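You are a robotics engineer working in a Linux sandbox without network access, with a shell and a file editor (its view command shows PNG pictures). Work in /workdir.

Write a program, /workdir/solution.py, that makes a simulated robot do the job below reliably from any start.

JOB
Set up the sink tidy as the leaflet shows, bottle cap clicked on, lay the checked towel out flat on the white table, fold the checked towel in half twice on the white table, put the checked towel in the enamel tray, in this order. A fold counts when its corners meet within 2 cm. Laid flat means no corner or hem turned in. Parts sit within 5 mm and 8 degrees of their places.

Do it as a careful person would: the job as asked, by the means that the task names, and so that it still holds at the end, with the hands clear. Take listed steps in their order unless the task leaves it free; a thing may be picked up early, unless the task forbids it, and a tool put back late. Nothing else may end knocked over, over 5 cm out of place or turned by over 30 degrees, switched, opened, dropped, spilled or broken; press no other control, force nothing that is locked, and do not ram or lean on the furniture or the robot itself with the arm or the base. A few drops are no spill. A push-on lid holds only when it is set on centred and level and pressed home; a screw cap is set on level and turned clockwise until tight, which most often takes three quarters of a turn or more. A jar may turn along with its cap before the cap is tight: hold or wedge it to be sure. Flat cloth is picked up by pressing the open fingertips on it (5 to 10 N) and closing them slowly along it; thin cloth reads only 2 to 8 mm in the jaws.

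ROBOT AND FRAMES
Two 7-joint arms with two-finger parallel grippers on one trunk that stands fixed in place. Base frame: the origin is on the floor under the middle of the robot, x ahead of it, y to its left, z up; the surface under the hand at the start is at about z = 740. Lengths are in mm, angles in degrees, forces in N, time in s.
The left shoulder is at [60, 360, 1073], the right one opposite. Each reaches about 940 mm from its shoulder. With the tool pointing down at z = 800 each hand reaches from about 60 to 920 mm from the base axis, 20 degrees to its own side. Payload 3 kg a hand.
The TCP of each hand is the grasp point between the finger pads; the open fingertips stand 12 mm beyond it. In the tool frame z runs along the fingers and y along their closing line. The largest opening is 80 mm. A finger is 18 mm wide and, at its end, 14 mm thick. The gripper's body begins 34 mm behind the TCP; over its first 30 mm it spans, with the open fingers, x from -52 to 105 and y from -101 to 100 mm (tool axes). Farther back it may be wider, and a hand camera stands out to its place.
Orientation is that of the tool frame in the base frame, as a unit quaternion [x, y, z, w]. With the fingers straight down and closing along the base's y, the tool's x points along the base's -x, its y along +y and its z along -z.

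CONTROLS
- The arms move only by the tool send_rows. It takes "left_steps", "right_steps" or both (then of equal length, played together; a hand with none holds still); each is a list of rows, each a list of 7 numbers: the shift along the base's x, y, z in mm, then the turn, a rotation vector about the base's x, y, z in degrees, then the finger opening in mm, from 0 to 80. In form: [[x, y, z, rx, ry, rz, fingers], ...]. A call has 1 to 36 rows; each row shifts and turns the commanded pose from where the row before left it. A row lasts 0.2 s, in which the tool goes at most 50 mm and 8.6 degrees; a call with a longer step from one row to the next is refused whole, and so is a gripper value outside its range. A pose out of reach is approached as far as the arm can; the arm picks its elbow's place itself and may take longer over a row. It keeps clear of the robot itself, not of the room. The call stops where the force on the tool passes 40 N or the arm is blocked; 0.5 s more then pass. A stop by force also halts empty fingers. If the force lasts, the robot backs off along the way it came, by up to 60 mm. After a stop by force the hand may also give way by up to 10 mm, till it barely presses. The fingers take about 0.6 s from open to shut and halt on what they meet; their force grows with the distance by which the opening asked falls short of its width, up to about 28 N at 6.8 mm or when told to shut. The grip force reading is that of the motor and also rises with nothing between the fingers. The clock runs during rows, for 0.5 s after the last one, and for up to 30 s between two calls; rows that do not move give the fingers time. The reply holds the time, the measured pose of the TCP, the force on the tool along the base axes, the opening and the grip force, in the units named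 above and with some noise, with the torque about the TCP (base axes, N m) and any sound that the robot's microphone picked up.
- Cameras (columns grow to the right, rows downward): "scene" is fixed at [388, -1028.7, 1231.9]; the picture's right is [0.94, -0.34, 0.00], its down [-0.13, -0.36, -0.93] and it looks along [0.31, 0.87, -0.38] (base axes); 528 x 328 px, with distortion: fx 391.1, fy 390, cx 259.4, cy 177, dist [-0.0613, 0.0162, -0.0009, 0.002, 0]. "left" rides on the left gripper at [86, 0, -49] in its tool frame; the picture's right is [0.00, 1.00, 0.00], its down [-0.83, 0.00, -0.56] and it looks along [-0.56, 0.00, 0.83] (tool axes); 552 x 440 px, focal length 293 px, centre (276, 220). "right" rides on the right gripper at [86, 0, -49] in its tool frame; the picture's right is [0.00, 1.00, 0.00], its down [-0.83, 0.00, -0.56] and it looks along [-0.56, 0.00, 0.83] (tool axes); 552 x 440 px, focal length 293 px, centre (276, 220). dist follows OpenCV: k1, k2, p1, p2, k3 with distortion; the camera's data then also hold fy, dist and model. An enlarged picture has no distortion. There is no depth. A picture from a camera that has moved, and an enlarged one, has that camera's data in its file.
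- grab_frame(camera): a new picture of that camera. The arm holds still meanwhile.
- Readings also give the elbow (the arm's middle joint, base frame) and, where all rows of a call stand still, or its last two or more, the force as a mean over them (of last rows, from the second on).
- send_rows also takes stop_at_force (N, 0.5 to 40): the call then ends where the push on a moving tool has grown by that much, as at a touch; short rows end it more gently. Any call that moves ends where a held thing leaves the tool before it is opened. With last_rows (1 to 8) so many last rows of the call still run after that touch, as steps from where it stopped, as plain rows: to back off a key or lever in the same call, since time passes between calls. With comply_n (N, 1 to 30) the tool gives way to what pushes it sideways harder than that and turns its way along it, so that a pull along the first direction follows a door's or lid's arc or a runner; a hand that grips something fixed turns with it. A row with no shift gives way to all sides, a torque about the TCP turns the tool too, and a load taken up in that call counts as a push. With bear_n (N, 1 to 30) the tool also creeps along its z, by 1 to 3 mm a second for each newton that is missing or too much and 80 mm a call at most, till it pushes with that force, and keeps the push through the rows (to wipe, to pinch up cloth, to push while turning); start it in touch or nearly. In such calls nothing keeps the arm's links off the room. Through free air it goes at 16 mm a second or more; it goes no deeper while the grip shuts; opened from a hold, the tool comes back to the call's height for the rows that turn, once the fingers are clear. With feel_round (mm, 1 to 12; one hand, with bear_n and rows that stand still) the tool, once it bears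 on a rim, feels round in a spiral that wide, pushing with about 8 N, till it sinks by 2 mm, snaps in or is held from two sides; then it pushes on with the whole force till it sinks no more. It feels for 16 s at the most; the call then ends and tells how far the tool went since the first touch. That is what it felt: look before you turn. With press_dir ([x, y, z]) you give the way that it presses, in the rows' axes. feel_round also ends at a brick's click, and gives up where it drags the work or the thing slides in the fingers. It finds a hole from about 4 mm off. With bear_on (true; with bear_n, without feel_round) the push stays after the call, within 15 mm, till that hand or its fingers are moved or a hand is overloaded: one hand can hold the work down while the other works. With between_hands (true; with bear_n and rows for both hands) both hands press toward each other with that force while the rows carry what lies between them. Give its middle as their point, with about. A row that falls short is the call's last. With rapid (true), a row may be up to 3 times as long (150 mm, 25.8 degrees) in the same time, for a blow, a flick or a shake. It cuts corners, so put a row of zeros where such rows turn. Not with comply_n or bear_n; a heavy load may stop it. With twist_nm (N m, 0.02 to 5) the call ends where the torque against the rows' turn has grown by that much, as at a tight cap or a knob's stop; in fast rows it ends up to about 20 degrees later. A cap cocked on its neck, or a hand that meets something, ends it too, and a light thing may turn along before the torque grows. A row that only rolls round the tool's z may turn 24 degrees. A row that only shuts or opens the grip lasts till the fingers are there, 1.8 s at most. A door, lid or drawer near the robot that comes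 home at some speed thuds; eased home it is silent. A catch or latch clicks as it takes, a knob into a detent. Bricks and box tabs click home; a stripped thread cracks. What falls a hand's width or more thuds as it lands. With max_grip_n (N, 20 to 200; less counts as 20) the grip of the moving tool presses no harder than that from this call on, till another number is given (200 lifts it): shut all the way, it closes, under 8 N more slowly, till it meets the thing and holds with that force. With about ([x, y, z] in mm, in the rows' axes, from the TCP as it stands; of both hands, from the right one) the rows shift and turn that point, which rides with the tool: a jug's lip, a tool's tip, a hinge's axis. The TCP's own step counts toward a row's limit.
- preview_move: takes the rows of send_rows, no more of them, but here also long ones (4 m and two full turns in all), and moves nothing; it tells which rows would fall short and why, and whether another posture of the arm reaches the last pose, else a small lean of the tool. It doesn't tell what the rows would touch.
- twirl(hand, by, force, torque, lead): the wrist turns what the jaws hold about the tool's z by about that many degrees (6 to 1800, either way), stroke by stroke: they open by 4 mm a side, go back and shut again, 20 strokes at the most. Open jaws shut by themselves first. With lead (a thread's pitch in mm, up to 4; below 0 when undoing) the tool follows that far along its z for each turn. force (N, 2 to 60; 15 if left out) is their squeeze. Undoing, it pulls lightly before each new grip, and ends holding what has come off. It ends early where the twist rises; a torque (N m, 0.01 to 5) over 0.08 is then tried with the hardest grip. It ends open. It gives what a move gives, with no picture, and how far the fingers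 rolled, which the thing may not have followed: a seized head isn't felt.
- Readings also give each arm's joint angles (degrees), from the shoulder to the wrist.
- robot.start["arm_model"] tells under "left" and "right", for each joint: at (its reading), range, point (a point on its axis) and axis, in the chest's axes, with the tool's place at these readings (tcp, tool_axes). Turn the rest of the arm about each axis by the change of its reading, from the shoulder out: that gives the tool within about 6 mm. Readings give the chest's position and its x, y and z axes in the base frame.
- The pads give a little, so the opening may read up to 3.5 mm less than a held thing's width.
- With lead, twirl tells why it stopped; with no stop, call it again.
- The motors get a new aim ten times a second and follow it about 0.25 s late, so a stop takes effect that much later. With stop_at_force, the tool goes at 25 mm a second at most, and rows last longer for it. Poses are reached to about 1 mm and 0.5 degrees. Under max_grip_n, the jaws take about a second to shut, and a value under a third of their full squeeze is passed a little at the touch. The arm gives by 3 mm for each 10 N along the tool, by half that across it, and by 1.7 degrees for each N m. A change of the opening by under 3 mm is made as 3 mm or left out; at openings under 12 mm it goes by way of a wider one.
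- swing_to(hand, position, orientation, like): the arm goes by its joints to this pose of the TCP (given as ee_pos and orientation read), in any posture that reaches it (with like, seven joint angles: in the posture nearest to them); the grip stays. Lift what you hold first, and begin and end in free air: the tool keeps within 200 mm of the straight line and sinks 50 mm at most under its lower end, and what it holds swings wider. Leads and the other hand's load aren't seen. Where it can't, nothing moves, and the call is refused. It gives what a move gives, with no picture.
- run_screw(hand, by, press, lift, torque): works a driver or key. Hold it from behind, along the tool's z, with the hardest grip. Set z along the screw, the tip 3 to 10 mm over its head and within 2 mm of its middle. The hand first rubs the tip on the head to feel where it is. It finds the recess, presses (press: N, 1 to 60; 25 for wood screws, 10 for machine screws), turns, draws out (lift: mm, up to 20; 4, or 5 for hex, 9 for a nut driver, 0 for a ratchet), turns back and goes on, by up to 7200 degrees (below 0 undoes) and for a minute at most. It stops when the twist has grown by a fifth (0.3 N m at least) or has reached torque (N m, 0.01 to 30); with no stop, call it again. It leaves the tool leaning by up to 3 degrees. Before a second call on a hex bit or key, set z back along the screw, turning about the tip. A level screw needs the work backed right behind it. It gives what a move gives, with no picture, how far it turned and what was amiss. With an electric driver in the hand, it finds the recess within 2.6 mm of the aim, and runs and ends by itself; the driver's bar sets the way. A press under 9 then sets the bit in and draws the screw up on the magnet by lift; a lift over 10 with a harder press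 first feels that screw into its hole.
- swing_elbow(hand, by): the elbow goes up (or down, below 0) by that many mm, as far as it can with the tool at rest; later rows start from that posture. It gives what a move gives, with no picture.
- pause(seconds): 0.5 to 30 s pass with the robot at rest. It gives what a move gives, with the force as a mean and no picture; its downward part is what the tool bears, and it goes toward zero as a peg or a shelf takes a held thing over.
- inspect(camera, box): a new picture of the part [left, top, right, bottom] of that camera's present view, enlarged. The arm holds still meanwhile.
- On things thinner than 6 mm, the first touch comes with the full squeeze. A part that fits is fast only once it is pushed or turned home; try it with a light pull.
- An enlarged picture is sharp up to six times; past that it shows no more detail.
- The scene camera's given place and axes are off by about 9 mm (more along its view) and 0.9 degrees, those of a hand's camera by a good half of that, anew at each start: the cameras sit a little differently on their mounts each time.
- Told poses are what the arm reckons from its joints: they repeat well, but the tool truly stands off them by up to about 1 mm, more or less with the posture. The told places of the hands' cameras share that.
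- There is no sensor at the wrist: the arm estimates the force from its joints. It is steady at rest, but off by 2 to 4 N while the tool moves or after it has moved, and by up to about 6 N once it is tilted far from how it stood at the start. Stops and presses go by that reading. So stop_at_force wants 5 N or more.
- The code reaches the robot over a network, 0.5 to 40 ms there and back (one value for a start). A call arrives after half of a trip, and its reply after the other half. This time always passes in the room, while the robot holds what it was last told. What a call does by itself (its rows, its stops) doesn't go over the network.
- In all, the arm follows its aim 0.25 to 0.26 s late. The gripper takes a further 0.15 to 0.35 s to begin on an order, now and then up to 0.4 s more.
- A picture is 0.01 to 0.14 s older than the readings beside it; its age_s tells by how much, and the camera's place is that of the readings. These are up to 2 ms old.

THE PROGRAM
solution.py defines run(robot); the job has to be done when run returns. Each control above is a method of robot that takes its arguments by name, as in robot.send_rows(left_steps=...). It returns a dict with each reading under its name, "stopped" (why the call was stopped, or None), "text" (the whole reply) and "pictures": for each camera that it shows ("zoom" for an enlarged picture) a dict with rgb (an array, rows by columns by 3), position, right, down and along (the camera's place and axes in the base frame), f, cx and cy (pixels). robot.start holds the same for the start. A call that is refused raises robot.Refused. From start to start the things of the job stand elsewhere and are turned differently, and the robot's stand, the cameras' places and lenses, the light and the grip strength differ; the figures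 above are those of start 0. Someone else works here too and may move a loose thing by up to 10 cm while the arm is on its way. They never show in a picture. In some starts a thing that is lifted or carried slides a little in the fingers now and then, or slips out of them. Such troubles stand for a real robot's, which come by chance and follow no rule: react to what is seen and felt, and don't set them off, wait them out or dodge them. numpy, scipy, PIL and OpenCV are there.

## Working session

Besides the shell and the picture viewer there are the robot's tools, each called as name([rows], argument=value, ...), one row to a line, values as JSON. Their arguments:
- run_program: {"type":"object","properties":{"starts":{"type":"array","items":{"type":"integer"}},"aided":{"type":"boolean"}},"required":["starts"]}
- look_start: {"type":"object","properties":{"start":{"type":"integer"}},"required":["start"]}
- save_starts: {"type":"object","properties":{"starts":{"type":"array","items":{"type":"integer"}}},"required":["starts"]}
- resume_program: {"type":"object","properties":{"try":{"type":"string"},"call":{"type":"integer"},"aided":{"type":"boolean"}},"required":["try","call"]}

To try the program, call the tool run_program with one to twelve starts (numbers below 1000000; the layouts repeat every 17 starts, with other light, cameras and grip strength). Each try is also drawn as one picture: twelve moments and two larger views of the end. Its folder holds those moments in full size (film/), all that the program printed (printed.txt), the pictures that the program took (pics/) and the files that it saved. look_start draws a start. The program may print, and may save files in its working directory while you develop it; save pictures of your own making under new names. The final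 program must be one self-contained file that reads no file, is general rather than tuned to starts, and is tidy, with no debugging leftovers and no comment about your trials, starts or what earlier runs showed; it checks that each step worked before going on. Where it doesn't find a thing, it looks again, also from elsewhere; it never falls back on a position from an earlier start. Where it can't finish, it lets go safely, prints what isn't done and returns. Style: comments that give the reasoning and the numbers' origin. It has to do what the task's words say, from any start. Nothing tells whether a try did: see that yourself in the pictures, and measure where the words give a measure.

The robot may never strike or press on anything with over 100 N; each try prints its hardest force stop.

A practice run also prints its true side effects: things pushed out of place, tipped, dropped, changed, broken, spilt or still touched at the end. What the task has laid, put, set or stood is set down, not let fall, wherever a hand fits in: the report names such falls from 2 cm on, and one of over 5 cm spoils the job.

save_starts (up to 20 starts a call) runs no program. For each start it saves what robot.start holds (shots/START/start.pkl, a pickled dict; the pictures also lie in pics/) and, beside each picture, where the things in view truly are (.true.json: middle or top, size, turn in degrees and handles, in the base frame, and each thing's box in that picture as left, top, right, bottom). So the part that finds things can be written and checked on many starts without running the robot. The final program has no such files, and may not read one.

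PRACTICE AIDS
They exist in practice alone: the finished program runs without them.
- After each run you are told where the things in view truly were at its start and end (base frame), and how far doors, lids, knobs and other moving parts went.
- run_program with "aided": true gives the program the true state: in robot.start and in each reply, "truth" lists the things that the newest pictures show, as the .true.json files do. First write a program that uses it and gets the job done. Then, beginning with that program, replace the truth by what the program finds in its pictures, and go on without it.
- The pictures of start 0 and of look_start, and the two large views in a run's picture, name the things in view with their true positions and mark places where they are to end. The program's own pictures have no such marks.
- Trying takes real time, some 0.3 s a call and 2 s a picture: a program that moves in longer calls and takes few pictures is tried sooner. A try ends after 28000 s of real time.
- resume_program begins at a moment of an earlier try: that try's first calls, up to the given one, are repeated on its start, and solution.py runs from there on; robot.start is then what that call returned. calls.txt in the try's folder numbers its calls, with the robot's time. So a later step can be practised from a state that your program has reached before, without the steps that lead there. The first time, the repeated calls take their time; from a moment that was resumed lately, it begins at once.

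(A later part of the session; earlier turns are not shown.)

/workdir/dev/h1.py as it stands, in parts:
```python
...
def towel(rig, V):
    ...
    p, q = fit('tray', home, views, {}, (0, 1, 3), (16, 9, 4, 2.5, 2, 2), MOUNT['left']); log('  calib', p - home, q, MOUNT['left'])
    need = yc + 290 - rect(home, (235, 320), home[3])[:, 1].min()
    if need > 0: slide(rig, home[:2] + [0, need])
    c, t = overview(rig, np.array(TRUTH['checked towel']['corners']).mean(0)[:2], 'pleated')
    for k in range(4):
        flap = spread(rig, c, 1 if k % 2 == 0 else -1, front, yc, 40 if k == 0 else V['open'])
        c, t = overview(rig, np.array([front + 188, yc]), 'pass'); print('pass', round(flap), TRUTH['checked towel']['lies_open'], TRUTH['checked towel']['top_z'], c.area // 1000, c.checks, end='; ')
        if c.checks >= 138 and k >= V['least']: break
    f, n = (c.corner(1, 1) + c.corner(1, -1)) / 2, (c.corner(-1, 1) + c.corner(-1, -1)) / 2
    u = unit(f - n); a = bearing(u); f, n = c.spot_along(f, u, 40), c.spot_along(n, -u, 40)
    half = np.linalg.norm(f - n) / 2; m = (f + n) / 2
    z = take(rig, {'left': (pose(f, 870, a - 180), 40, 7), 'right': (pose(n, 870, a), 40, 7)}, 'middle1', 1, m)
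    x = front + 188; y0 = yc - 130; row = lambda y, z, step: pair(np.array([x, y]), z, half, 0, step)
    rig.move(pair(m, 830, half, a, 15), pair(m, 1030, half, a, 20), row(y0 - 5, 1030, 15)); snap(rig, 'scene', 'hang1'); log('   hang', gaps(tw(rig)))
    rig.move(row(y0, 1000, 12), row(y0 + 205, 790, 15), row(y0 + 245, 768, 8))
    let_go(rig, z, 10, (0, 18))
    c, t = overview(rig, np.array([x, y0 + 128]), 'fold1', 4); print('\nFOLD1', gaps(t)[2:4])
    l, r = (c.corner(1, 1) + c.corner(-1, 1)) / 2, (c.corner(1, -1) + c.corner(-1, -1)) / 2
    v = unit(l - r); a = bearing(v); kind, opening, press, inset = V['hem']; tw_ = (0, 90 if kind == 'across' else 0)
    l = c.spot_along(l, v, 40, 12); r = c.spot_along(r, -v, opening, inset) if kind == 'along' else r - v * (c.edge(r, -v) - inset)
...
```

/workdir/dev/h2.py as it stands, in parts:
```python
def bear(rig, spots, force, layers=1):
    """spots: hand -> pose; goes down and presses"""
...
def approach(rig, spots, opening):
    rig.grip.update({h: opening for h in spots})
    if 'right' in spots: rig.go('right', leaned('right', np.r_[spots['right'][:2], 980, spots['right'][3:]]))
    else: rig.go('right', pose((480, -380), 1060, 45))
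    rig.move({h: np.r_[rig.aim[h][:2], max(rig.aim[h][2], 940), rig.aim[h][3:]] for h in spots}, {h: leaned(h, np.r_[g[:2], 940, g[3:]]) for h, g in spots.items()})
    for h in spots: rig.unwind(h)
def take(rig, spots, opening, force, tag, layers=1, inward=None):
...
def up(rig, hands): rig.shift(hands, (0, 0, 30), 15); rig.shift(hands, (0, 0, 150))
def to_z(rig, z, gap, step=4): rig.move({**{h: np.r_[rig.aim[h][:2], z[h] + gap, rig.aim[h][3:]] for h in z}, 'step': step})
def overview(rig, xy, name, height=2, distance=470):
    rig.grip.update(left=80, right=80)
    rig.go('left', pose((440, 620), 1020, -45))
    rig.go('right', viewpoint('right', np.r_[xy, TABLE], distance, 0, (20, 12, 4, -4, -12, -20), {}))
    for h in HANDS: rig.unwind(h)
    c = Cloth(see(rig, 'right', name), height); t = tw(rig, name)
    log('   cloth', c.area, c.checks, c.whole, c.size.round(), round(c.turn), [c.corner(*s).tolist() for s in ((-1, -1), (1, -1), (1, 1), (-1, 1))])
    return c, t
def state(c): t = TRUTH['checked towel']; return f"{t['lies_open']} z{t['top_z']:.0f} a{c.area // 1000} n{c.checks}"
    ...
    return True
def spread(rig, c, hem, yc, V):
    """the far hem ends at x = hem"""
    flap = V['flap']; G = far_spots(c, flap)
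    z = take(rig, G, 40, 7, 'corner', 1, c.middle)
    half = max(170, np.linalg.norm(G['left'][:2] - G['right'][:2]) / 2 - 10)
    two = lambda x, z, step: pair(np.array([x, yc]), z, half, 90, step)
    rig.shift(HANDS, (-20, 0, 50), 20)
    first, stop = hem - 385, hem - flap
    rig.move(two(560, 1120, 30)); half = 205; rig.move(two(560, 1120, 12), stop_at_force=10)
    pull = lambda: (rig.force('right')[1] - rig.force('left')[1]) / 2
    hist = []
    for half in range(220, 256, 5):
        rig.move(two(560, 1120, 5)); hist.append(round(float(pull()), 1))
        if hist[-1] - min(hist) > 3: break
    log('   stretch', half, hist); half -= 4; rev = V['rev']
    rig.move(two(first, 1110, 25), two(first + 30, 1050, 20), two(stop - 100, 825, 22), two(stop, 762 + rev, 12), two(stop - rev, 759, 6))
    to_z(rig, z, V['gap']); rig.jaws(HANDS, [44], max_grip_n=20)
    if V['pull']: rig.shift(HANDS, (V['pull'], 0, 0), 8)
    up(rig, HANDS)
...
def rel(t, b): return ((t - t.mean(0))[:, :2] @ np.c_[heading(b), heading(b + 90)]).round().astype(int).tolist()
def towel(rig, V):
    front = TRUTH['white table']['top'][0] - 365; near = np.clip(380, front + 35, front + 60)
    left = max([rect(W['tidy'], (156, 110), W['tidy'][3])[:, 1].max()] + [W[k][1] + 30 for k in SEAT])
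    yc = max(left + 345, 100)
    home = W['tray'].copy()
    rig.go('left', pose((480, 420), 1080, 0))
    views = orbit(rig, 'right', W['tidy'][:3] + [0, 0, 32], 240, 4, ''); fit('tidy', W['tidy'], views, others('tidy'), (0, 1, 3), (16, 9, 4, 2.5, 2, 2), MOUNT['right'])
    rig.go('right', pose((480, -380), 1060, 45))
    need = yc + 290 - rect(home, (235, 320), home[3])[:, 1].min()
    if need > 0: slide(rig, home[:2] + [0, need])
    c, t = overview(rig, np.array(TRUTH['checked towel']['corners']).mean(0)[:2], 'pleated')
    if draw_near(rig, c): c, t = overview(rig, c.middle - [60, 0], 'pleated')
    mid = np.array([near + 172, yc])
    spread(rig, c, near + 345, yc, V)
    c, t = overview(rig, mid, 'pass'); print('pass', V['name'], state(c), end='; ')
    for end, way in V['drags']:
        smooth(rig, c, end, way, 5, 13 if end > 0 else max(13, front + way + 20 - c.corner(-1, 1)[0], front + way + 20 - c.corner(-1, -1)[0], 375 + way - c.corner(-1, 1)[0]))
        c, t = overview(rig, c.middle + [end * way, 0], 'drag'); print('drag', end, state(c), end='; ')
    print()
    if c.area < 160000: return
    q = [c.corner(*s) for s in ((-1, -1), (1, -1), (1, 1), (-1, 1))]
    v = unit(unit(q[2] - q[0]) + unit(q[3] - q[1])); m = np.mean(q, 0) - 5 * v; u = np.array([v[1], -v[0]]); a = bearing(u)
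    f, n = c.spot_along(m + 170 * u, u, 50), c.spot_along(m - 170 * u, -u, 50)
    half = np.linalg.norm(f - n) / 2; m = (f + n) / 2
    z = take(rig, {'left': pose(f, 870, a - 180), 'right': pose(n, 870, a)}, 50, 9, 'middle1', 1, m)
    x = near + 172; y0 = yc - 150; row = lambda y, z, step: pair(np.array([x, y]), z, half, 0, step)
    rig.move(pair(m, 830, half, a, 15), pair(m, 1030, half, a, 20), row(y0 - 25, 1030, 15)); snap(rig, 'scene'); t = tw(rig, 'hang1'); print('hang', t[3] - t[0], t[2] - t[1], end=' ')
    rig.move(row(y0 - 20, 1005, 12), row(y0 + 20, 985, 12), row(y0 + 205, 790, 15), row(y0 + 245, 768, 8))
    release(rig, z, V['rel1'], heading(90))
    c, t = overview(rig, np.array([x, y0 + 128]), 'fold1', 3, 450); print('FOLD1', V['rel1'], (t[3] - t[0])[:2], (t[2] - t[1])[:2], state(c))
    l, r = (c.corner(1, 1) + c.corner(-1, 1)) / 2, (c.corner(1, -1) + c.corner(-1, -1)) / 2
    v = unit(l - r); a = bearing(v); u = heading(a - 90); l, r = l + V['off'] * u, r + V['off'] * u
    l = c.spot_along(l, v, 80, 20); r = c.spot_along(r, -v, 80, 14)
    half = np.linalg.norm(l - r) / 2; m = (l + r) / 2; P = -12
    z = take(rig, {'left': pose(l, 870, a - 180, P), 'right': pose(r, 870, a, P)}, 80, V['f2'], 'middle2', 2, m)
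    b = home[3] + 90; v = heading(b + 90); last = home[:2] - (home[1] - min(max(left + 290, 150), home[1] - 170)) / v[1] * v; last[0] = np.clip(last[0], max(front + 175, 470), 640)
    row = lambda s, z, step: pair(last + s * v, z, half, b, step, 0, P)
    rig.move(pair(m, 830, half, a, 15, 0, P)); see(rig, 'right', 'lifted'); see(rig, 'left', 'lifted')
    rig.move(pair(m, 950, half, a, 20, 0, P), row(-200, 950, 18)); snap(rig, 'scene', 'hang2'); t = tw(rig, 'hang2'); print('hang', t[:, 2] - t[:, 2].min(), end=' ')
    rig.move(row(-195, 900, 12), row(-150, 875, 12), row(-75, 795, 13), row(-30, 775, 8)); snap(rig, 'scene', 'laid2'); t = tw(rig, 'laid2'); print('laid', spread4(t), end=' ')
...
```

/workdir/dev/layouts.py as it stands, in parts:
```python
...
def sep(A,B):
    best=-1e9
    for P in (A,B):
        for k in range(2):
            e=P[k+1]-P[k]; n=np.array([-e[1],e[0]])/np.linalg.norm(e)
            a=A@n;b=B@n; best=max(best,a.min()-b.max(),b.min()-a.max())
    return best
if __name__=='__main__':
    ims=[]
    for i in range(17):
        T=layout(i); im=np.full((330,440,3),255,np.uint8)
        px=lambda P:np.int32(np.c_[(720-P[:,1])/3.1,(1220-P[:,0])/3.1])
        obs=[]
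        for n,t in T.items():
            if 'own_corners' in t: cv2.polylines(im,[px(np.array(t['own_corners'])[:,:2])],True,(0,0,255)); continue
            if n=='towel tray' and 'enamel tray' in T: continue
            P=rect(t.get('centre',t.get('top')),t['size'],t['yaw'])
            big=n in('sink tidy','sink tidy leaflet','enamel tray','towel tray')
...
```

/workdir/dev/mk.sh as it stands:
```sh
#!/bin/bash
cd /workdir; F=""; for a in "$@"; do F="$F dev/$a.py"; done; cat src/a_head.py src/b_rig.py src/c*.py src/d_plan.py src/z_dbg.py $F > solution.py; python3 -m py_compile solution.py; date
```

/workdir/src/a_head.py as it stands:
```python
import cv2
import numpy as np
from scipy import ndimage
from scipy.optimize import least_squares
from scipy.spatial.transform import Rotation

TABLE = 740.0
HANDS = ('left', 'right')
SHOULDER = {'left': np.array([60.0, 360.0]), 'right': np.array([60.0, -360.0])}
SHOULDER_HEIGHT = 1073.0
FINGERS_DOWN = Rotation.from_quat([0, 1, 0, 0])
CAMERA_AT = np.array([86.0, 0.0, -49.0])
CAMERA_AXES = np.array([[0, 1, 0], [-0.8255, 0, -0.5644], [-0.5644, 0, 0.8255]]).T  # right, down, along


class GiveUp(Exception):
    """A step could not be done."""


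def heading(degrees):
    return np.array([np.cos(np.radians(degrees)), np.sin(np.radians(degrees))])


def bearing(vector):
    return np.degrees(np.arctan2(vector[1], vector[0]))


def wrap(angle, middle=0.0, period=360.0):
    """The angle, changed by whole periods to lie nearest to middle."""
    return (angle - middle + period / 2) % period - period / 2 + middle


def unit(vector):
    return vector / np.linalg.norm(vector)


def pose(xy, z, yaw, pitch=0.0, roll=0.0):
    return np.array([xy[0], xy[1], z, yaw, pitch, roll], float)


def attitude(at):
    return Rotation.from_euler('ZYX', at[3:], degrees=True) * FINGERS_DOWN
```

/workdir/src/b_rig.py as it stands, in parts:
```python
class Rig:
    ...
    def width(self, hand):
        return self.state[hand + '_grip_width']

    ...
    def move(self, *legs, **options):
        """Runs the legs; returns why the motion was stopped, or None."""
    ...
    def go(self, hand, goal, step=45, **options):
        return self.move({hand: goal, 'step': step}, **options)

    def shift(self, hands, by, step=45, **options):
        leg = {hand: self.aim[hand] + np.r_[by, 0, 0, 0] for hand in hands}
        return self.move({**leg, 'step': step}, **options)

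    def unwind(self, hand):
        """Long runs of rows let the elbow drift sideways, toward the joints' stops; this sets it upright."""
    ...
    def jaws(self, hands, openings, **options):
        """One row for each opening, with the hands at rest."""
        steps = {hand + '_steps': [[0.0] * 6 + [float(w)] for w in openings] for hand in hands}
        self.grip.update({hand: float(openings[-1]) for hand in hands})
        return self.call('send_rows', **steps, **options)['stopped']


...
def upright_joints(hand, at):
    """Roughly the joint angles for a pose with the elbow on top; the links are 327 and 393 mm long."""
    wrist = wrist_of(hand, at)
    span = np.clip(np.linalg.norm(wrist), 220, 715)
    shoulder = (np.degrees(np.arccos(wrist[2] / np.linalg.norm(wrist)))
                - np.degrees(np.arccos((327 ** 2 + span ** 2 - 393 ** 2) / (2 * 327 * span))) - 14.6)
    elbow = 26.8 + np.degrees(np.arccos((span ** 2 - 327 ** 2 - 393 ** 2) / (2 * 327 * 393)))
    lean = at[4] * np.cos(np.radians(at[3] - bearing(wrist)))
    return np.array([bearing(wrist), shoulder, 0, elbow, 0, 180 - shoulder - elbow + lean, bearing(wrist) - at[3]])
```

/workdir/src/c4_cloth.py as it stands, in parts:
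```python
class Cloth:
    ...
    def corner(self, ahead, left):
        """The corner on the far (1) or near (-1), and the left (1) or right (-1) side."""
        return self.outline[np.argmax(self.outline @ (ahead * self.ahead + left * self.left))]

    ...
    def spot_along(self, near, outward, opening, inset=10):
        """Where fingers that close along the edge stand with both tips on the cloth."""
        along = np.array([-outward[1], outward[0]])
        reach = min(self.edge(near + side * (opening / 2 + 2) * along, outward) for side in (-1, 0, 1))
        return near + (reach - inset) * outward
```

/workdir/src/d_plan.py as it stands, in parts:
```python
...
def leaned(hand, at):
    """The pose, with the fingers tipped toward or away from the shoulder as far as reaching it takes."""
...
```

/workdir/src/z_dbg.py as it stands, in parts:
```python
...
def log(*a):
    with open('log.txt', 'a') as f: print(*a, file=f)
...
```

```bash
cd /workdir; python3 - <<'E'
s=open('src/b_rig.py').read()
s=s.replace("""    return np.array([bearing(wrist), shoulder, 0, elbow, 0, 180 - shoulder - elbow + lean, bearing(wrist) - at[3]])""",
"""    mirror = 1 if hand == 'right' else -1
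    return np.array([mirror * bearing(wrist), shoulder, 0, elbow, 0, 180 - shoulder - elbow + lean,
                     mirror * (bearing(wrist) - at[3])])""")
open('src/b_rig.py','w').write(s)
s=open('dev/h2.py').read()
s=s.replace("distance, 0, (20, 12, 4, -4, -12, -20), {}))","distance, 180, (22, 14, 30, 6), {}))")
s=s.replace("def spread(rig, c, hem, yc, V):","def spread(rig, c, hem, yc, V, front):").replace("spread(rig, c, near + 345, yc, V)","spread(rig, c, near + 335, yc, V, front)")
s=s.replace("first, stop = hem - 385, hem - flap","first, stop = front - 15, hem - flap").replace("two(first + 30, 1050, 20)","two(first, 1030, 20)")
a=s.index("    q = [c.corner"); b=s.index("    half = np.linalg.norm(f - n) / 2; m = (f + n) / 2\n    z = take(rig, {'left': pose(f")
s=s[:a]+'''    f, n = (c.corner(1, 1) + c.corner(1, -1)) / 2, (c.corner(-1, 1) + c.corner(-1, -1)) / 2
    u = unit(f - n); a = bearing(u); f, n = c.spot_along(f, u, 50), c.spot_along(n, -u, 50)
    log('   middles', f.round(1), n.round(1), (t[1] + t[2])[:2] / 2, (t[0] + t[3])[:2] / 2)
'''+s[b:]
a=s.index("    l, r = (c.corner(1, 1) + c.corner(-1, 1)) / 2")
s=s[:a]+'''    for k in range(2):
        t = t.astype(float); off = {'right': (t[3] - t[0])[:2], 'left': (t[2] - t[1])[:2]}
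        if max(np.linalg.norm(o) for o in off.values()) < 5: break
        if V['adj'] > 0:
            G = {'right': leaned('right', pose(t[0, :2] + [16, 16], 752, 90)), 'left': leaned('left', pose(t[1, :2] + [-16, 16], 752, -90))}
            approach(rig, G, 0); bear(rig, G, V['adj'], 2)
            rig.move({**{h: rig.aim[h] + np.r_[off[h], 0, 0, 0, 0] for h in HANDS}, 'step': 4}); up(rig, HANDS)
        else:
            h = 'right'; G = {h: pose((t[0, :2] + t[1, :2]) / 2 + [0, 14], 752, 90)}; rig.go('left', pose((440, 620), 1020, -45))
            approach(rig, G, 34); z = bear(rig, G, 6, 2); rig.jaws([h], [0], max_grip_n=20); rig.shift([h], (0, 0, 8), 4); print('w', rig.width(h), end=' ')
            rig.shift([h], (*(off['right'] + off['left']) / 2, 0), 4); to_z(rig, z, 0.5); rig.jaws([h], [34]); up(rig, [h])
        t0 = t; c, t = overview(rig, np.array([x, y0 + 128]), 'adjusted', 3, 450); print('  adj', V['adj'], (t[3] - t[0])[:2], (t[2] - t[1])[:2], 'bottom', (t - t0)[2:, :2].ravel().astype(int), end='')
    print()
'''+s[a:]
a=s.index("        V = {"); b=s.index("        towel(rig, V)")
s=s[:a]+"""        V = {'rel1': 'push', 'rel2': ('wipe', 'open', 'push')[k // 2 % 3], 'off': 0, 'f2': 18, 'pin': (30, 40)[k % 2], 'adj': (4, 2, 0)[k % 3]}
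        V.update(dict(name='B', flap=26, rev=22, gap=2, pull=0, drags=[(1, 35)]))
"""+s[b:]
s=s.replace("    if c.area < 160000: return\n","    if c.area < 160000: return\n").replace("(t[2] - t[1])[:2], state(c))\n","(t[2] - t[1])[:2], state(c))\n    if c.area < 70000: return\n")
s=s.replace("    if 'right' in spots: rig.go('right', leaned('right', np.r_[spots['right'][:2], 980, spots['right'][3:]]))\n","    if 'right' in spots: rig.go('right', leaned('right', np.r_[spots['right'][:2], 980, spots['right'][3:]])); rig.unwind('right')\n")
open('dev/h2.py','w').write(s)
E
dev/mk.sh h0 h2; python3 -c "import solution"
```

```text
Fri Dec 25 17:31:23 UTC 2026
```

run_program(starts=[1,4,7,12,13,15], aided=true)

```text
start 1: the program ran to its end; ended at 181 s after 97 calls; force stops 0; side effects: none; picture: runs/023_start1/film.png
truly, at the start (base frame, mm): sink tidy middle [646.0, -353.0, 756.0], turned 104.0 degrees; dish sponge middle [804.0, -208.0, 769.0], turned 76.0 degrees; brush cup middle [484.0, -126.0, 773.0], turned 142.0 degrees; pot brush middle [471.0, -431.0, 790.0], turned -110.0 degrees; soap bottle middle [797.0, -317.0, 797.0], turned 29.0 degrees; bottle cap middle [691.0, -201.0, 753.0], turned 121.0 degrees; checked towel middle [659.0, 128.0, 753.0], its own corners [[506.0, 11.0, 741.0], [832.0, 25.0, 741.0], [812.0, 240.0, 743.0], [484.0, 232.0, 741.0]], 39% lying open; white table top [775.0, 70.0, 740.0], turned 90.0 degrees; towel tray top [650.0, 488.0, 744.0], turned -78.0 degrees; enamel tray middle [650.0, 488.0, 754.0], turned -78.0 degrees
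truly, at the end (base frame, mm): sink tidy middle [646.0, -353.0, 756.0], turned 104.0 degrees; dish sponge middle [804.0, -208.0, 769.0], turned 76.0 degrees; brush cup middle [484.0, -126.0, 773.0], turned 142.0 degrees; pot brush middle [471.0, -431.0, 790.0], turned -110.0 degrees; soap bottle middle [797.0, -317.0, 797.0], turned 29.0 degrees; bottle cap middle [691.0, -201.0, 753.0], turned 121.0 degrees; checked towel middle [642.0, 249.0, 741.0], its own corners [[468.0, -18.0, 741.0], [821.0, -3.0, 742.0], [805.0, 506.0, 741.0], [468.0, 498.0, 741.0]], 100% lying open; white table top [775.0, 70.0, 740.0], turned 90.0 degrees; towel tray top [651.0, 687.0, 744.0], turned -78.0 degrees; enamel tray middle [651.0, 687.0, 754.0], turned -78.0 degrees; sink tidy leaflet middle [997.0, -199.0, 873.0], turned -86.0 degrees
near 80 2.7 miss corner; pass B 0.91 z768 a162 n135; drag 1 1.0 z753 a96 n81;

start 4: the program ran to its end; ended at 321 s after 160 calls; force stops 0; side effects: none; picture: runs/023_start4/film.png
truly, at the start (base frame, mm): sink tidy middle [568.0, -382.0, 756.0], turned -89.0 degrees; dish sponge middle [447.0, -419.0, 769.0], turned 113.0 degrees; brush cup middle [608.0, -208.0, 773.0], turned 59.0 degrees; pot brush middle [591.0, -505.0, 790.0], turned 111.0 degrees; soap bottle middle [777.0, -445.0, 797.0], turned -57.0 degrees; bottle cap middle [786.0, -341.0, 753.0], turned 35.0 degrees; checked towel middle [617.0, 6.0, 753.0], its own corners [[466.0, -114.0, 741.0], [791.0, -97.0, 741.0], [768.0, 119.0, 743.0], [440.0, 108.0, 741.0]], 40% lying open; white table top [775.0, 20.0, 740.0], turned 90.0 degrees; towel tray top [621.0, 330.0, 744.0], turned -92.0 degrees; enamel tray middle [621.0, 330.0, 754.0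], turned -92.0 degrees
truly, at the end (base frame, mm): sink tidy middle [568.0, -382.0, 756.0], turned -89.0 degrees; dish sponge middle [447.0, -419.0, 769.0], turned 113.0 degrees; brush cup middle [608.0, -208.0, 773.0], turned 59.0 degrees; pot brush middle [591.0, -505.0, 790.0], turned 111.0 degrees; soap bottle middle [777.0, -445.0, 797.0], turned -57.0 degrees; bottle cap middle [786.0, -341.0, 753.0], turned 35.0 degrees; checked towel middle [632.0, 85.0, 744.0], its own corners [[506.0, -1.0, 741.0], [526.0, -13.0, 744.0], [552.0, -43.0, 741.0], [520.0, -9.0, 742.0]], 29% lying open; white table top [775.0, 20.0, 740.0], turned 90.0 degrees; towel tray top [621.0, 579.0, 744.0], turned -92.0 degrees; enamel tray middle [621.0, 579.0, 754.0], turned -92.0 degrees
pass B 0.94 z760 a168 n140; drag 1 0.99 z747 a176 n140; 
hang [20. -1. -2.] [18.  7.  7.] FOLD1 push [19.  1.] [18. 14.] 0.53 z757 a92 n74
  adj 2 [18.  1.] [17. 13.] bottom [1 1 2 0]  adj 2 [18.  2.] [17. 14.] bottom [16 14 15 -5]
hang [35. 36.  0. 30.] laid 63 FOLD2 wipe 62 [[-21, 15], [0, 3], [27, -26], [-6, 7]] 0.29 z766 a48 n37

start 7: the program ran to its end; ended at 303 s after 159 calls; force stops 0; side effects: none; picture: runs/023_start7/film.png
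truly, at the start (base frame, mm): sink tidy middle [502.0, -379.0, 756.0], turned -31.0 degrees; dish sponge middle [674.0, -426.0, 769.0], turned 11.0 degrees; brush cup middle [532.0, -203.0, 773.0], turned -119.0 degrees; pot brush middle [433.0, -514.0, 790.0], turned 130.0 degrees; soap bottle middle [699.0, -209.0, 797.0], turned -104.0 degrees; bottle cap middle [743.0, -335.0, 753.0], turned -171.0 degrees; checked towel middle [579.0, 33.0, 753.0], its own corners [[400.0, -35.0, 741.0], [715.0, -116.0, 741.0], [758.0, 95.0, 746.0], [443.0, 183.0, 741.0]], 39% lying open; white table top [725.0, 20.0, 740.0], turned 90.0 degrees; towel tray top [568.0, 336.0, 744.0], turned -77.0 degrees; enamel tray middle [568.0, 336.0, 754.0], turned -77.0 degrees
truly, at the end (base frame, mm): sink tidy middle [502.0, -379.0, 756.0], turned -31.0 degrees; dish sponge middle [674.0, -426.0, 769.0], turned 11.0 degrees; brush cup middle [532.0, -203.0, 773.0], turned -119.0 degrees; pot brush middle [433.0, -514.0, 790.0], turned 130.0 degrees; soap bottle middle [701.0, -209.0, 797.0], turned -103.0 degrees; bottle cap middle [743.0, -335.0, 753.0], turned -171.0 degrees; checked towel middle [637.0, 60.0, 746.0], its own corners [[491.0, 10.0, 741.0], [552.0, -45.0, 741.0], [529.0, -36.0, 741.0], [531.0, -7.0, 741.0]], 26% lying open; white table top [725.0, 20.0, 740.0], turned 90.0 degrees; towel tray top [570.0, 614.0, 744.0], turned -77.0 degrees; enamel tray middle [570.0, 614.0, 754.0], turned -77.0 degrees
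pass B 0.92 z768 a165 n135; drag 1 1.0 z749 a177 n140; 
hang [ 31.  -8. -20.] [28. 14.  2.] FOLD1 push [ 29. -17.] [28.  9.] 0.53 z758 a93 n81
w 2.4   adj 0 [-14.  19.] [41. 14.] bottom [-1  0  2 -1]w 1.9   adj 0 [-34.  26.] [40. 15.] bottom [-1  0  1 -1]
hang [45.  3. 11.  0.] laid 83 FOLD2 open 82 [[-27, 37], [20, -31], [-1, -17], [8, 11]] 0.26 z782 a44 n44

start 12: the program ran to its end; ended at 355 s after 185 calls; force stops 0; side effects: none; picture: runs/023_start12/film.png
truly, at the start (base frame, mm): sink tidy middle [569.0, -488.0, 756.0], turned 111.0 degrees; dish sponge middle [574.0, -193.0, 769.0], turned 39.0 degrees; brush cup middle [502.0, -340.0, 773.0], turned 87.0 degrees; pot brush middle [410.0, -201.0, 790.0], turned -48.0 degrees; soap bottle middle [622.0, -300.0, 797.0], turned -16.0 degrees; bottle cap middle [409.0, -362.0, 753.0], turned 29.0 degrees; checked towel middle [635.0, 89.0, 753.0], its own corners [[447.0, 47.0, 741.0], [748.0, -78.0, 741.0], [820.0, 126.0, 743.0], [520.0, 257.0, 741.0]], 40% lying open; white table top [725.0, 20.0, 740.0], turned 90.0 degrees; towel tray top [602.0, 428.0, 744.0], turned -72.0 degrees; enamel tray middle [602.0, 428.0, 754.0], turned -72.0 degrees
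truly, at the end (base frame, mm): sink tidy middle [569.0, -488.0, 756.0], turned 111.0 degrees; dish sponge middle [574.0, -193.0, 769.0], turned 39.0 degrees; brush cup middle [502.0, -340.0, 773.0], turned 87.0 degrees; pot brush middle [410.0, -201.0, 790.0], turned -48.0 degrees; soap bottle middle [622.0, -300.0, 797.0], turned -16.0 degrees; bottle cap middle [409.0, -362.0, 753.0], turned 29.0 degrees; checked towel middle [606.0, 409.0, 749.0], its own corners [[501.0, 304.0, 745.0], [529.0, 302.0, 752.0], [531.0, 285.0, 771.0], [507.0, 304.0, 746.0]], 28% lying open; white table top [725.0, 20.0, 740.0], turned 90.0 degrees; towel tray top [602.0, 428.0, 744.0], turned -72.0 degrees; enamel tray middle [602.0, 428.0, 754.0], turned -72.0 degrees
pass B 0.92 z770 a164 n139; drag 1 0.96 z758 a172 n140; 
hang [20. -2.  0.] [17. -1. -1.] FOLD1 push [17.  4.] [16. 16.] 0.52 z758 a92 n72
  adj 4 [17.  5.] [16. 16.] bottom [16 16 17 -2]  adj 4 [16.  6.] [15. 17.] bottom [16 16 17 -1]
hang [17. 17.  0. 34.] laid 45 FOLD2 open 50 [[-10, 18], [0, -9], [15, -25], [-4, 16]] 0.28 z774 a46 n43
regrip 40 2.0 50 LOADED 44 [[-14, 10], [12, -1], [9, -17], [-8, 8]] 0.28 z784 a49 n37

start 13: the program ran to its end; ended at 356 s after 186 calls; force stops 2, the hardest at 40 N; side effects: none; picture: runs/023_start13/film.png
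truly, at the start (base frame, mm): sink tidy middle [422.0, -391.0, 756.0], turned -86.0 degrees; dish sponge middle [534.0, -273.0, 769.0], turned -12.0 degrees; brush cup middle [565.0, -406.0, 773.0], turned 86.0 degrees; pot brush middle [330.0, -244.0, 790.0], turned -163.0 degrees; soap bottle middle [418.0, -130.0, 797.0], turned 108.0 degrees; bottle cap middle [294.0, -412.0, 753.0], turned -124.0 degrees; checked towel middle [533.0, 79.0, 753.0], its own corners [[353.0, 10.0, 741.0], [668.0, -71.0, 741.0], [711.0, 141.0, 742.0], [395.0, 227.0, 741.0]], 39% lying open; white table top [625.0, 70.0, 740.0], turned 90.0 degrees; towel tray top [564.0, 404.0, 744.0], turned -69.0 degrees; enamel tray middle [564.0, 404.0, 754.0], turned -69.0 degrees; sink tidy leaflet middle [820.0, -266.0, 873.0], turned -98.0 degrees
truly, at the end (base frame, mm): sink tidy middle [422.0, -391.0, 756.0], turned -86.0 degrees; dish sponge middle [534.0, -273.0, 769.0], turned -12.0 degrees; brush cup middle [565.0, -406.0, 773.0], turned 86.0 degrees; pot brush middle [330.0, -244.0, 790.0], turned -163.0 degrees; soap bottle middle [418.0, -130.0, 797.0], turned 108.0 degrees; bottle cap middle [294.0, -412.0, 753.0], turned -124.0 degrees; checked towel middle [571.0, 384.0, 749.0], its own corners [[470.0, 274.0, 745.0], [487.0, 273.0, 750.0], [498.0, 252.0, 773.0], [487.0, 274.0, 746.0]], 28% lying open; white table top [625.0, 70.0, 740.0], turned 90.0 degrees; towel tray top [564.0, 403.0, 744.0], turned -69.0 degrees; enamel tray middle [564.0, 403.0, 754.0], turned -69.0 degrees; sink tidy leaflet middle [820.0, -266.0, 873.0], turned -98.0 degrees
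pass B 0.94 z767 a168 n136; drag 1 0.99 z755 a177 n139; 
hang [49. 11. 17.] [13.  2.  4.] FOLD1 push [13. 13.] [11. 16.] 0.52 z758 a92 n69
  adj 2 [13. 14.] [11. 16.] bottom [11 15 13  1]  adj 2 [12. 14.] [11. 16.] bottom [0 0 0 0]
hang [21. 20.  0. 24.] laid 46 FOLD2 push 47 [[-10, 18], [-7, -7], [11, -24], [5, 13]] 0.29 z770 a48 n45
regrip 30 2.1 47 LOADED 45 [[-12, 11], [3, 4], [6, -20], [3, 5]] 0.28 z786 a44 n38

start 15: the program ran to its end; ended at 382 s after 208 calls; force stops 0; side effects: none; picture: runs/023_start15/film.png
truly, at the start (base frame, mm): sink tidy middle [461.0, -420.0, 756.0], turned -55.0 degrees; dish sponge middle [648.0, -459.0, 769.0], turned 70.0 degrees; brush cup middle [460.0, -197.0, 773.0], turned -39.0 degrees; pot brush middle [680.0, -266.0, 790.0], turned 75.0 degrees; soap bottle middle [771.0, -427.0, 797.0], turned -33.0 degrees; bottle cap middle [616.0, -207.0, 753.0], turned 78.0 degrees; checked towel middle [589.0, 123.0, 753.0], its own corners [[475.0, -31.0, 741.0], [784.0, 72.0, 741.0], [708.0, 272.0, 743.0], [391.0, 177.0, 741.0]], 39% lying open; white table top [725.0, 70.0, 740.0], turned 90.0 degrees; towel tray top [685.0, 453.0, 744.0], turned -88.0 degrees; enamel tray middle [685.0, 453.0, 754.0], turned -88.0 degrees
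truly, at the end (base frame, mm): sink tidy middle [461.0, -420.0, 756.0], turned -55.0 degrees; dish sponge middle [648.0, -459.0, 769.0], turned 70.0 degrees; brush cup middle [460.0, -197.0, 773.0], turned -39.0 degrees; pot brush middle [680.0, -266.0, 790.0], turned 75.0 degrees; soap bottle middle [771.0, -427.0, 797.0], turned -33.0 degrees; bottle cap middle [616.0, -207.0, 753.0], turned 78.0 degrees; checked towel middle [677.0, 459.0, 750.0], its own corners [[540.0, 387.0, 747.0], [562.0, 400.0, 751.0], [578.0, 380.0, 749.0], [551.0, 394.0, 747.0]], 25% lying open; white table top [725.0, 70.0, 740.0], turned 90.0 degrees; towel tray top [685.0, 453.0, 744.0], turned -88.0 degrees; enamel tray middle [685.0, 453.0, 754.0], turned -88.0 degrees
near 55 2.7 pass B 0.88 z766 a160 n135; drag 1 0.98 z748 a175 n140; 
hang [17. -7.  0.] [21. 14. -1.] FOLD1 push [18.  1.] [21.  8.] 0.52 z756 a91 n73
w 0.0   adj 0 [16.  3.] [21.  7.] bottom [-4 -3  2 -2]w 0.0   adj 0 [16.  2.] [21.  7.] bottom [ 0 -1  0 -1]
hang [17. 19.  0. 31.] laid 49 FOLD2 push 43 [[-9, 13], [0, -5], [16, -22], [-7, 13]] 0.28 z779 a45 n42
regrip 40 3.5 36 LOADED 39 [[-18, -3], [5, 10], [20, -11], [-7, 4]] 0.25 z776 a43 n39
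```

```bash
cd /workdir; ls; ls src dev runs | head -100; wc -l src/* dev/*.py
```

```text
__pycache__
dev
pics
runs
shots
solution.py
src
start0
tmp
dev:
base.py
clear.py
e1.py
e2.py
e3.py
e4.py
e5.py
e6.py
e7.py
e8.py
e9.py
f1.py
f2.py
f3.py
f4.py
g1.py
h0.py
h1.py
h2.py
last.sh
layouts.py
lib.py
mk.sh
mont.py
p1.py
pk.py
res.sh

runs:
002_start1
003_start0
004_start0
005_start3
006_start3
007_start3
008_start3
009_start3
010_start6
011_start6
012_start6
013_start10
013_start13
013_start9
014_start0
014_start1
014_start10
014_start13
014_start3
014_start6
014_start9
015_start0
015_start12
015_start13
015_start16
015_start5
015_start6
015_start7
015_start9
016_start13
017_start0
017_start10
017_start13
017_start14
017_start2
017_start5
018_start0
019_start1
019_start11
019_start12
019_start13
019_start15
019_start16
019_start3
019_start4
019_start6
019_start7
019_start8
019_start9
020_start1
020_start12
020_start13
020_start15
020_start4
020_start7
021_start1
021_start12
021_start13
021_start15
021_start4
021_start7
022_start0
022_start1
022_start12
022_start13
022_start15
022_start3
022_start4
022_start7
023_start1
    44 src/a_head.py
   113 src/b_rig.py
   122 src/c1_shapes.py
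   126 src/c2_view.py
    46 src/c4_cloth.py
    44 src/d_plan.py
    27 src/z_dbg.py
   115 dev/base.py
    18 dev/clear.py
    18 dev/e1.py
    25 dev/e2.py
    47 dev/e3.py
    46 dev/e4.py
    13 dev/e5.py
    11 dev/e6.py
    49 dev/e7.py
    55 dev/e8.py
    22 dev/e9.py
    46 dev/f1.py
    91 dev/f2.py
    89 dev/f3.py
    12 dev/f4.py
   212 dev/g1.py
    93 dev/h0.py
   142 dev/h1.py
   180 dev/h2.py
    44 dev/layouts.py
    43 dev/lib.py
    17 dev/mont.py
    28 dev/p1.py
    11 dev/pk.py
  1949 total
```

```bash
cd /workdir; cat src/a_head.py src/b_rig.py
```

```text
import cv2
import numpy as np
from scipy import ndimage
from scipy.optimize import least_squares
from scipy.spatial.transform import Rotation

TABLE = 740.0
HANDS = ('left', 'right')
SHOULDER = {'left': np.array([60.0, 360.0]), 'right': np.array([60.0, -360.0])}
SHOULDER_HEIGHT = 1073.0
FINGERS_DOWN = Rotation.from_quat([0, 1, 0, 0])
CAMERA_AT = np.array([86.0, 0.0, -49.0])
CAMERA_AXES = np.array([[0, 1, 0], [-0.8255, 0, -0.5644], [-0.5644, 0, 0.8255]]).T  # right, down, along


class GiveUp(Exception):
    """A step could not be done."""


def heading(degrees):
    return np.array([np.cos(np.radians(degrees)), np.sin(np.radians(degrees))])


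def bearing(vector):
    return np.degrees(np.arctan2(vector[1], vector[0]))


def wrap(angle, middle=0.0, period=360.0):
    """The angle, changed by whole periods to lie nearest to middle."""
    return (angle - middle + period / 2) % period - period / 2 + middle


def unit(vector):
    return vector / np.linalg.norm(vector)


def pose(xy, z, yaw, pitch=0.0, roll=0.0):
    return np.array([xy[0], xy[1], z, yaw, pitch, roll], float)


def attitude(at):
    return Rotation.from_euler('ZYX', at[3:], degrees=True) * FINGERS_DOWN


class Rig:
    """The robot, with the newest readings and the pose each hand was last told."""

    def __init__(self, robot):
        self.robot = robot
        self.state = dict(robot.start)
        self.aim = {hand: self.measured(hand) for hand in HANDS}
        self.grip = {hand: min(80.0, self.width(hand)) for hand in HANDS}

    def call(self, name, **arguments):
        reply = getattr(self.robot, name)(**arguments)
        self.state.update(reply)
        return reply

    def measured(self, hand):
        at = np.array(self.state[hand + '_ee_pos'], float)
        turn = Rotation.from_quat(self.state[hand + '_orientation']) * FINGERS_DOWN.inv()
        yaw, pitch, roll = turn.as_euler('ZYX', degrees=True)
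        return pose(at, at[2], wrap(yaw, middle_yaw(hand, at)), pitch, roll)

    def force(self, hand):
        return np.array(self.state[hand + '_wrist_force'], float)

    def width(self, hand):
        return self.state[hand + '_grip_width']

    def rows(self, legs):
        """Rows along straight legs; a leg is a dict of goals by hand, with its step in mm a row."""
        hands = [hand for hand in HANDS if any(hand in leg for leg in legs)]
        at = {hand: self.aim[hand] for hand in hands}
        rows = {hand: [] for hand in hands}
        for leg in legs:
            way = {hand: leg.get(hand, at[hand]) - at[hand] for hand in hands}
            count = max(max(np.linalg.norm(w[:3]) / leg.get('step', 45), np.abs(w[3:]).sum() / 8.2, 1)
                        for w in way.values())
            count = int(np.ceil(count))
            for hand in hands:
                for _ in range(count):
                    goal = at[hand] + way[hand] / count
                    turn = (attitude(goal) * attitude(at[hand]).inv()).as_rotvec(degrees=True)
                    rows[hand].append([float(v) for v in (*(goal - at[hand])[:3], *turn, self.grip[hand])])
                    at[hand] = goal
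        for hand in hands:  # the arm follows late, and is to be at rest when the call returns
            rows[hand].append([0.0] * 6 + [self.grip[hand]])
        return rows, at

    def move(self, *legs, **options):
        """Runs the legs; returns why the motion was stopped, or None."""
        rows, goals = self.rows(legs)
        stopped = None
        for first in range(0, len(next(iter(rows.values()))), 36):
            steps = {hand + '_steps': rows[hand][first:first + 36] for hand in rows}
            reply = self.call('send_rows', **steps, **options)
            stopped = reply['stopped']
            if 'short' in reply['text']: log('   SHORT', np.round(goals[hand_ := list(goals)[-1]]).tolist(), [l[:10] + l[62:150] for l in reply['text'].split('\n') if 'short' in l])
            if stopped:
                if 'as was asked' not in stopped: log('   STOP', stopped[:90], np.round([self.measured(h) for h in goals]).tolist())
                break
        for hand, goal in goals.items():
            reached = np.linalg.norm(self.measured(hand)[:3] - goal[:3]) < 6
            self.aim[hand] = goal if reached and not stopped else self.measured(hand)
        return stopped

    def go(self, hand, goal, step=45, **options):
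        return self.move({hand: goal, 'step': step}, **options)

    def shift(self, hands, by, step=45, **options):
        leg = {hand: self.aim[hand] + np.r_[by, 0, 0, 0] for hand in hands}
        return self.move({**leg, 'step': step}, **options)

    def unwind(self, hand):
        """Long runs of rows let the elbow drift sideways, toward the joints' stops; this sets it upright."""
        at = self.aim[hand]
        joints, upright = np.array(self.state[hand + '_joint angles']), upright_joints(hand, at)
        if np.abs(joints - upright)[[0, 2]].max() > 22:
            try:
                self.call('swing_to', hand=hand, position=at[:3].tolist(), orientation=attitude(at).as_quat().tolist(),
                          like=upright.tolist())
            except self.robot.Refused as e:
                log('   unwind refused', hand, str(e)[:200])

    def jaws(self, hands, openings, **options):
        """One row for each opening, with the hands at rest."""
        steps = {hand + '_steps': [[0.0] * 6 + [float(w)] for w in openings] for hand in hands}
        self.grip.update({hand: float(openings[-1]) for hand in hands})
        return self.call('send_rows', **steps, **options)['stopped']


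def middle_yaw(hand, xy):
    """The yaw at the middle of the last joint's range (-209 to 119 degrees)."""
    return bearing(xy[:2] - SHOULDER[hand]) + (45 if hand == 'right' else -45)


def wrist_of(hand, at):
    """The wrist from the shoulder. By the arm model it lies 210 mm behind the TCP and 88 mm to the near side."""
    axis = attitude(at).apply([0, 0, 1])
    arm = at[:3] - 210 * axis - np.r_[SHOULDER[hand], SHOULDER_HEIGHT]
    return arm - 88 * unit(arm - (arm @ axis) * axis)


def upright_joints(hand, at):
    """Roughly the joint angles for a pose with the elbow on top; the links are 327 and 393 mm long."""
    wrist = wrist_of(hand, at)
    span = np.clip(np.linalg.norm(wrist), 220, 715)
    shoulder = (np.degrees(np.arccos(wrist[2] / np.linalg.norm(wrist)))
                - np.degrees(np.arccos((327 ** 2 + span ** 2 - 393 ** 2) / (2 * 327 * span))) - 14.6)
    elbow = 26.8 + np.degrees(np.arccos((span ** 2 - 327 ** 2 - 393 ** 2) / (2 * 327 * 393)))
    lean = at[4] * np.cos(np.radians(at[3] - bearing(wrist)))
    mirror = 1 if hand == 'right' else -1
    return np.array([mirror * bearing(wrist), shoulder, 0, elbow, 0, 180 - shoulder - elbow + lean,
                     mirror * (bearing(wrist) - at[3])])
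```

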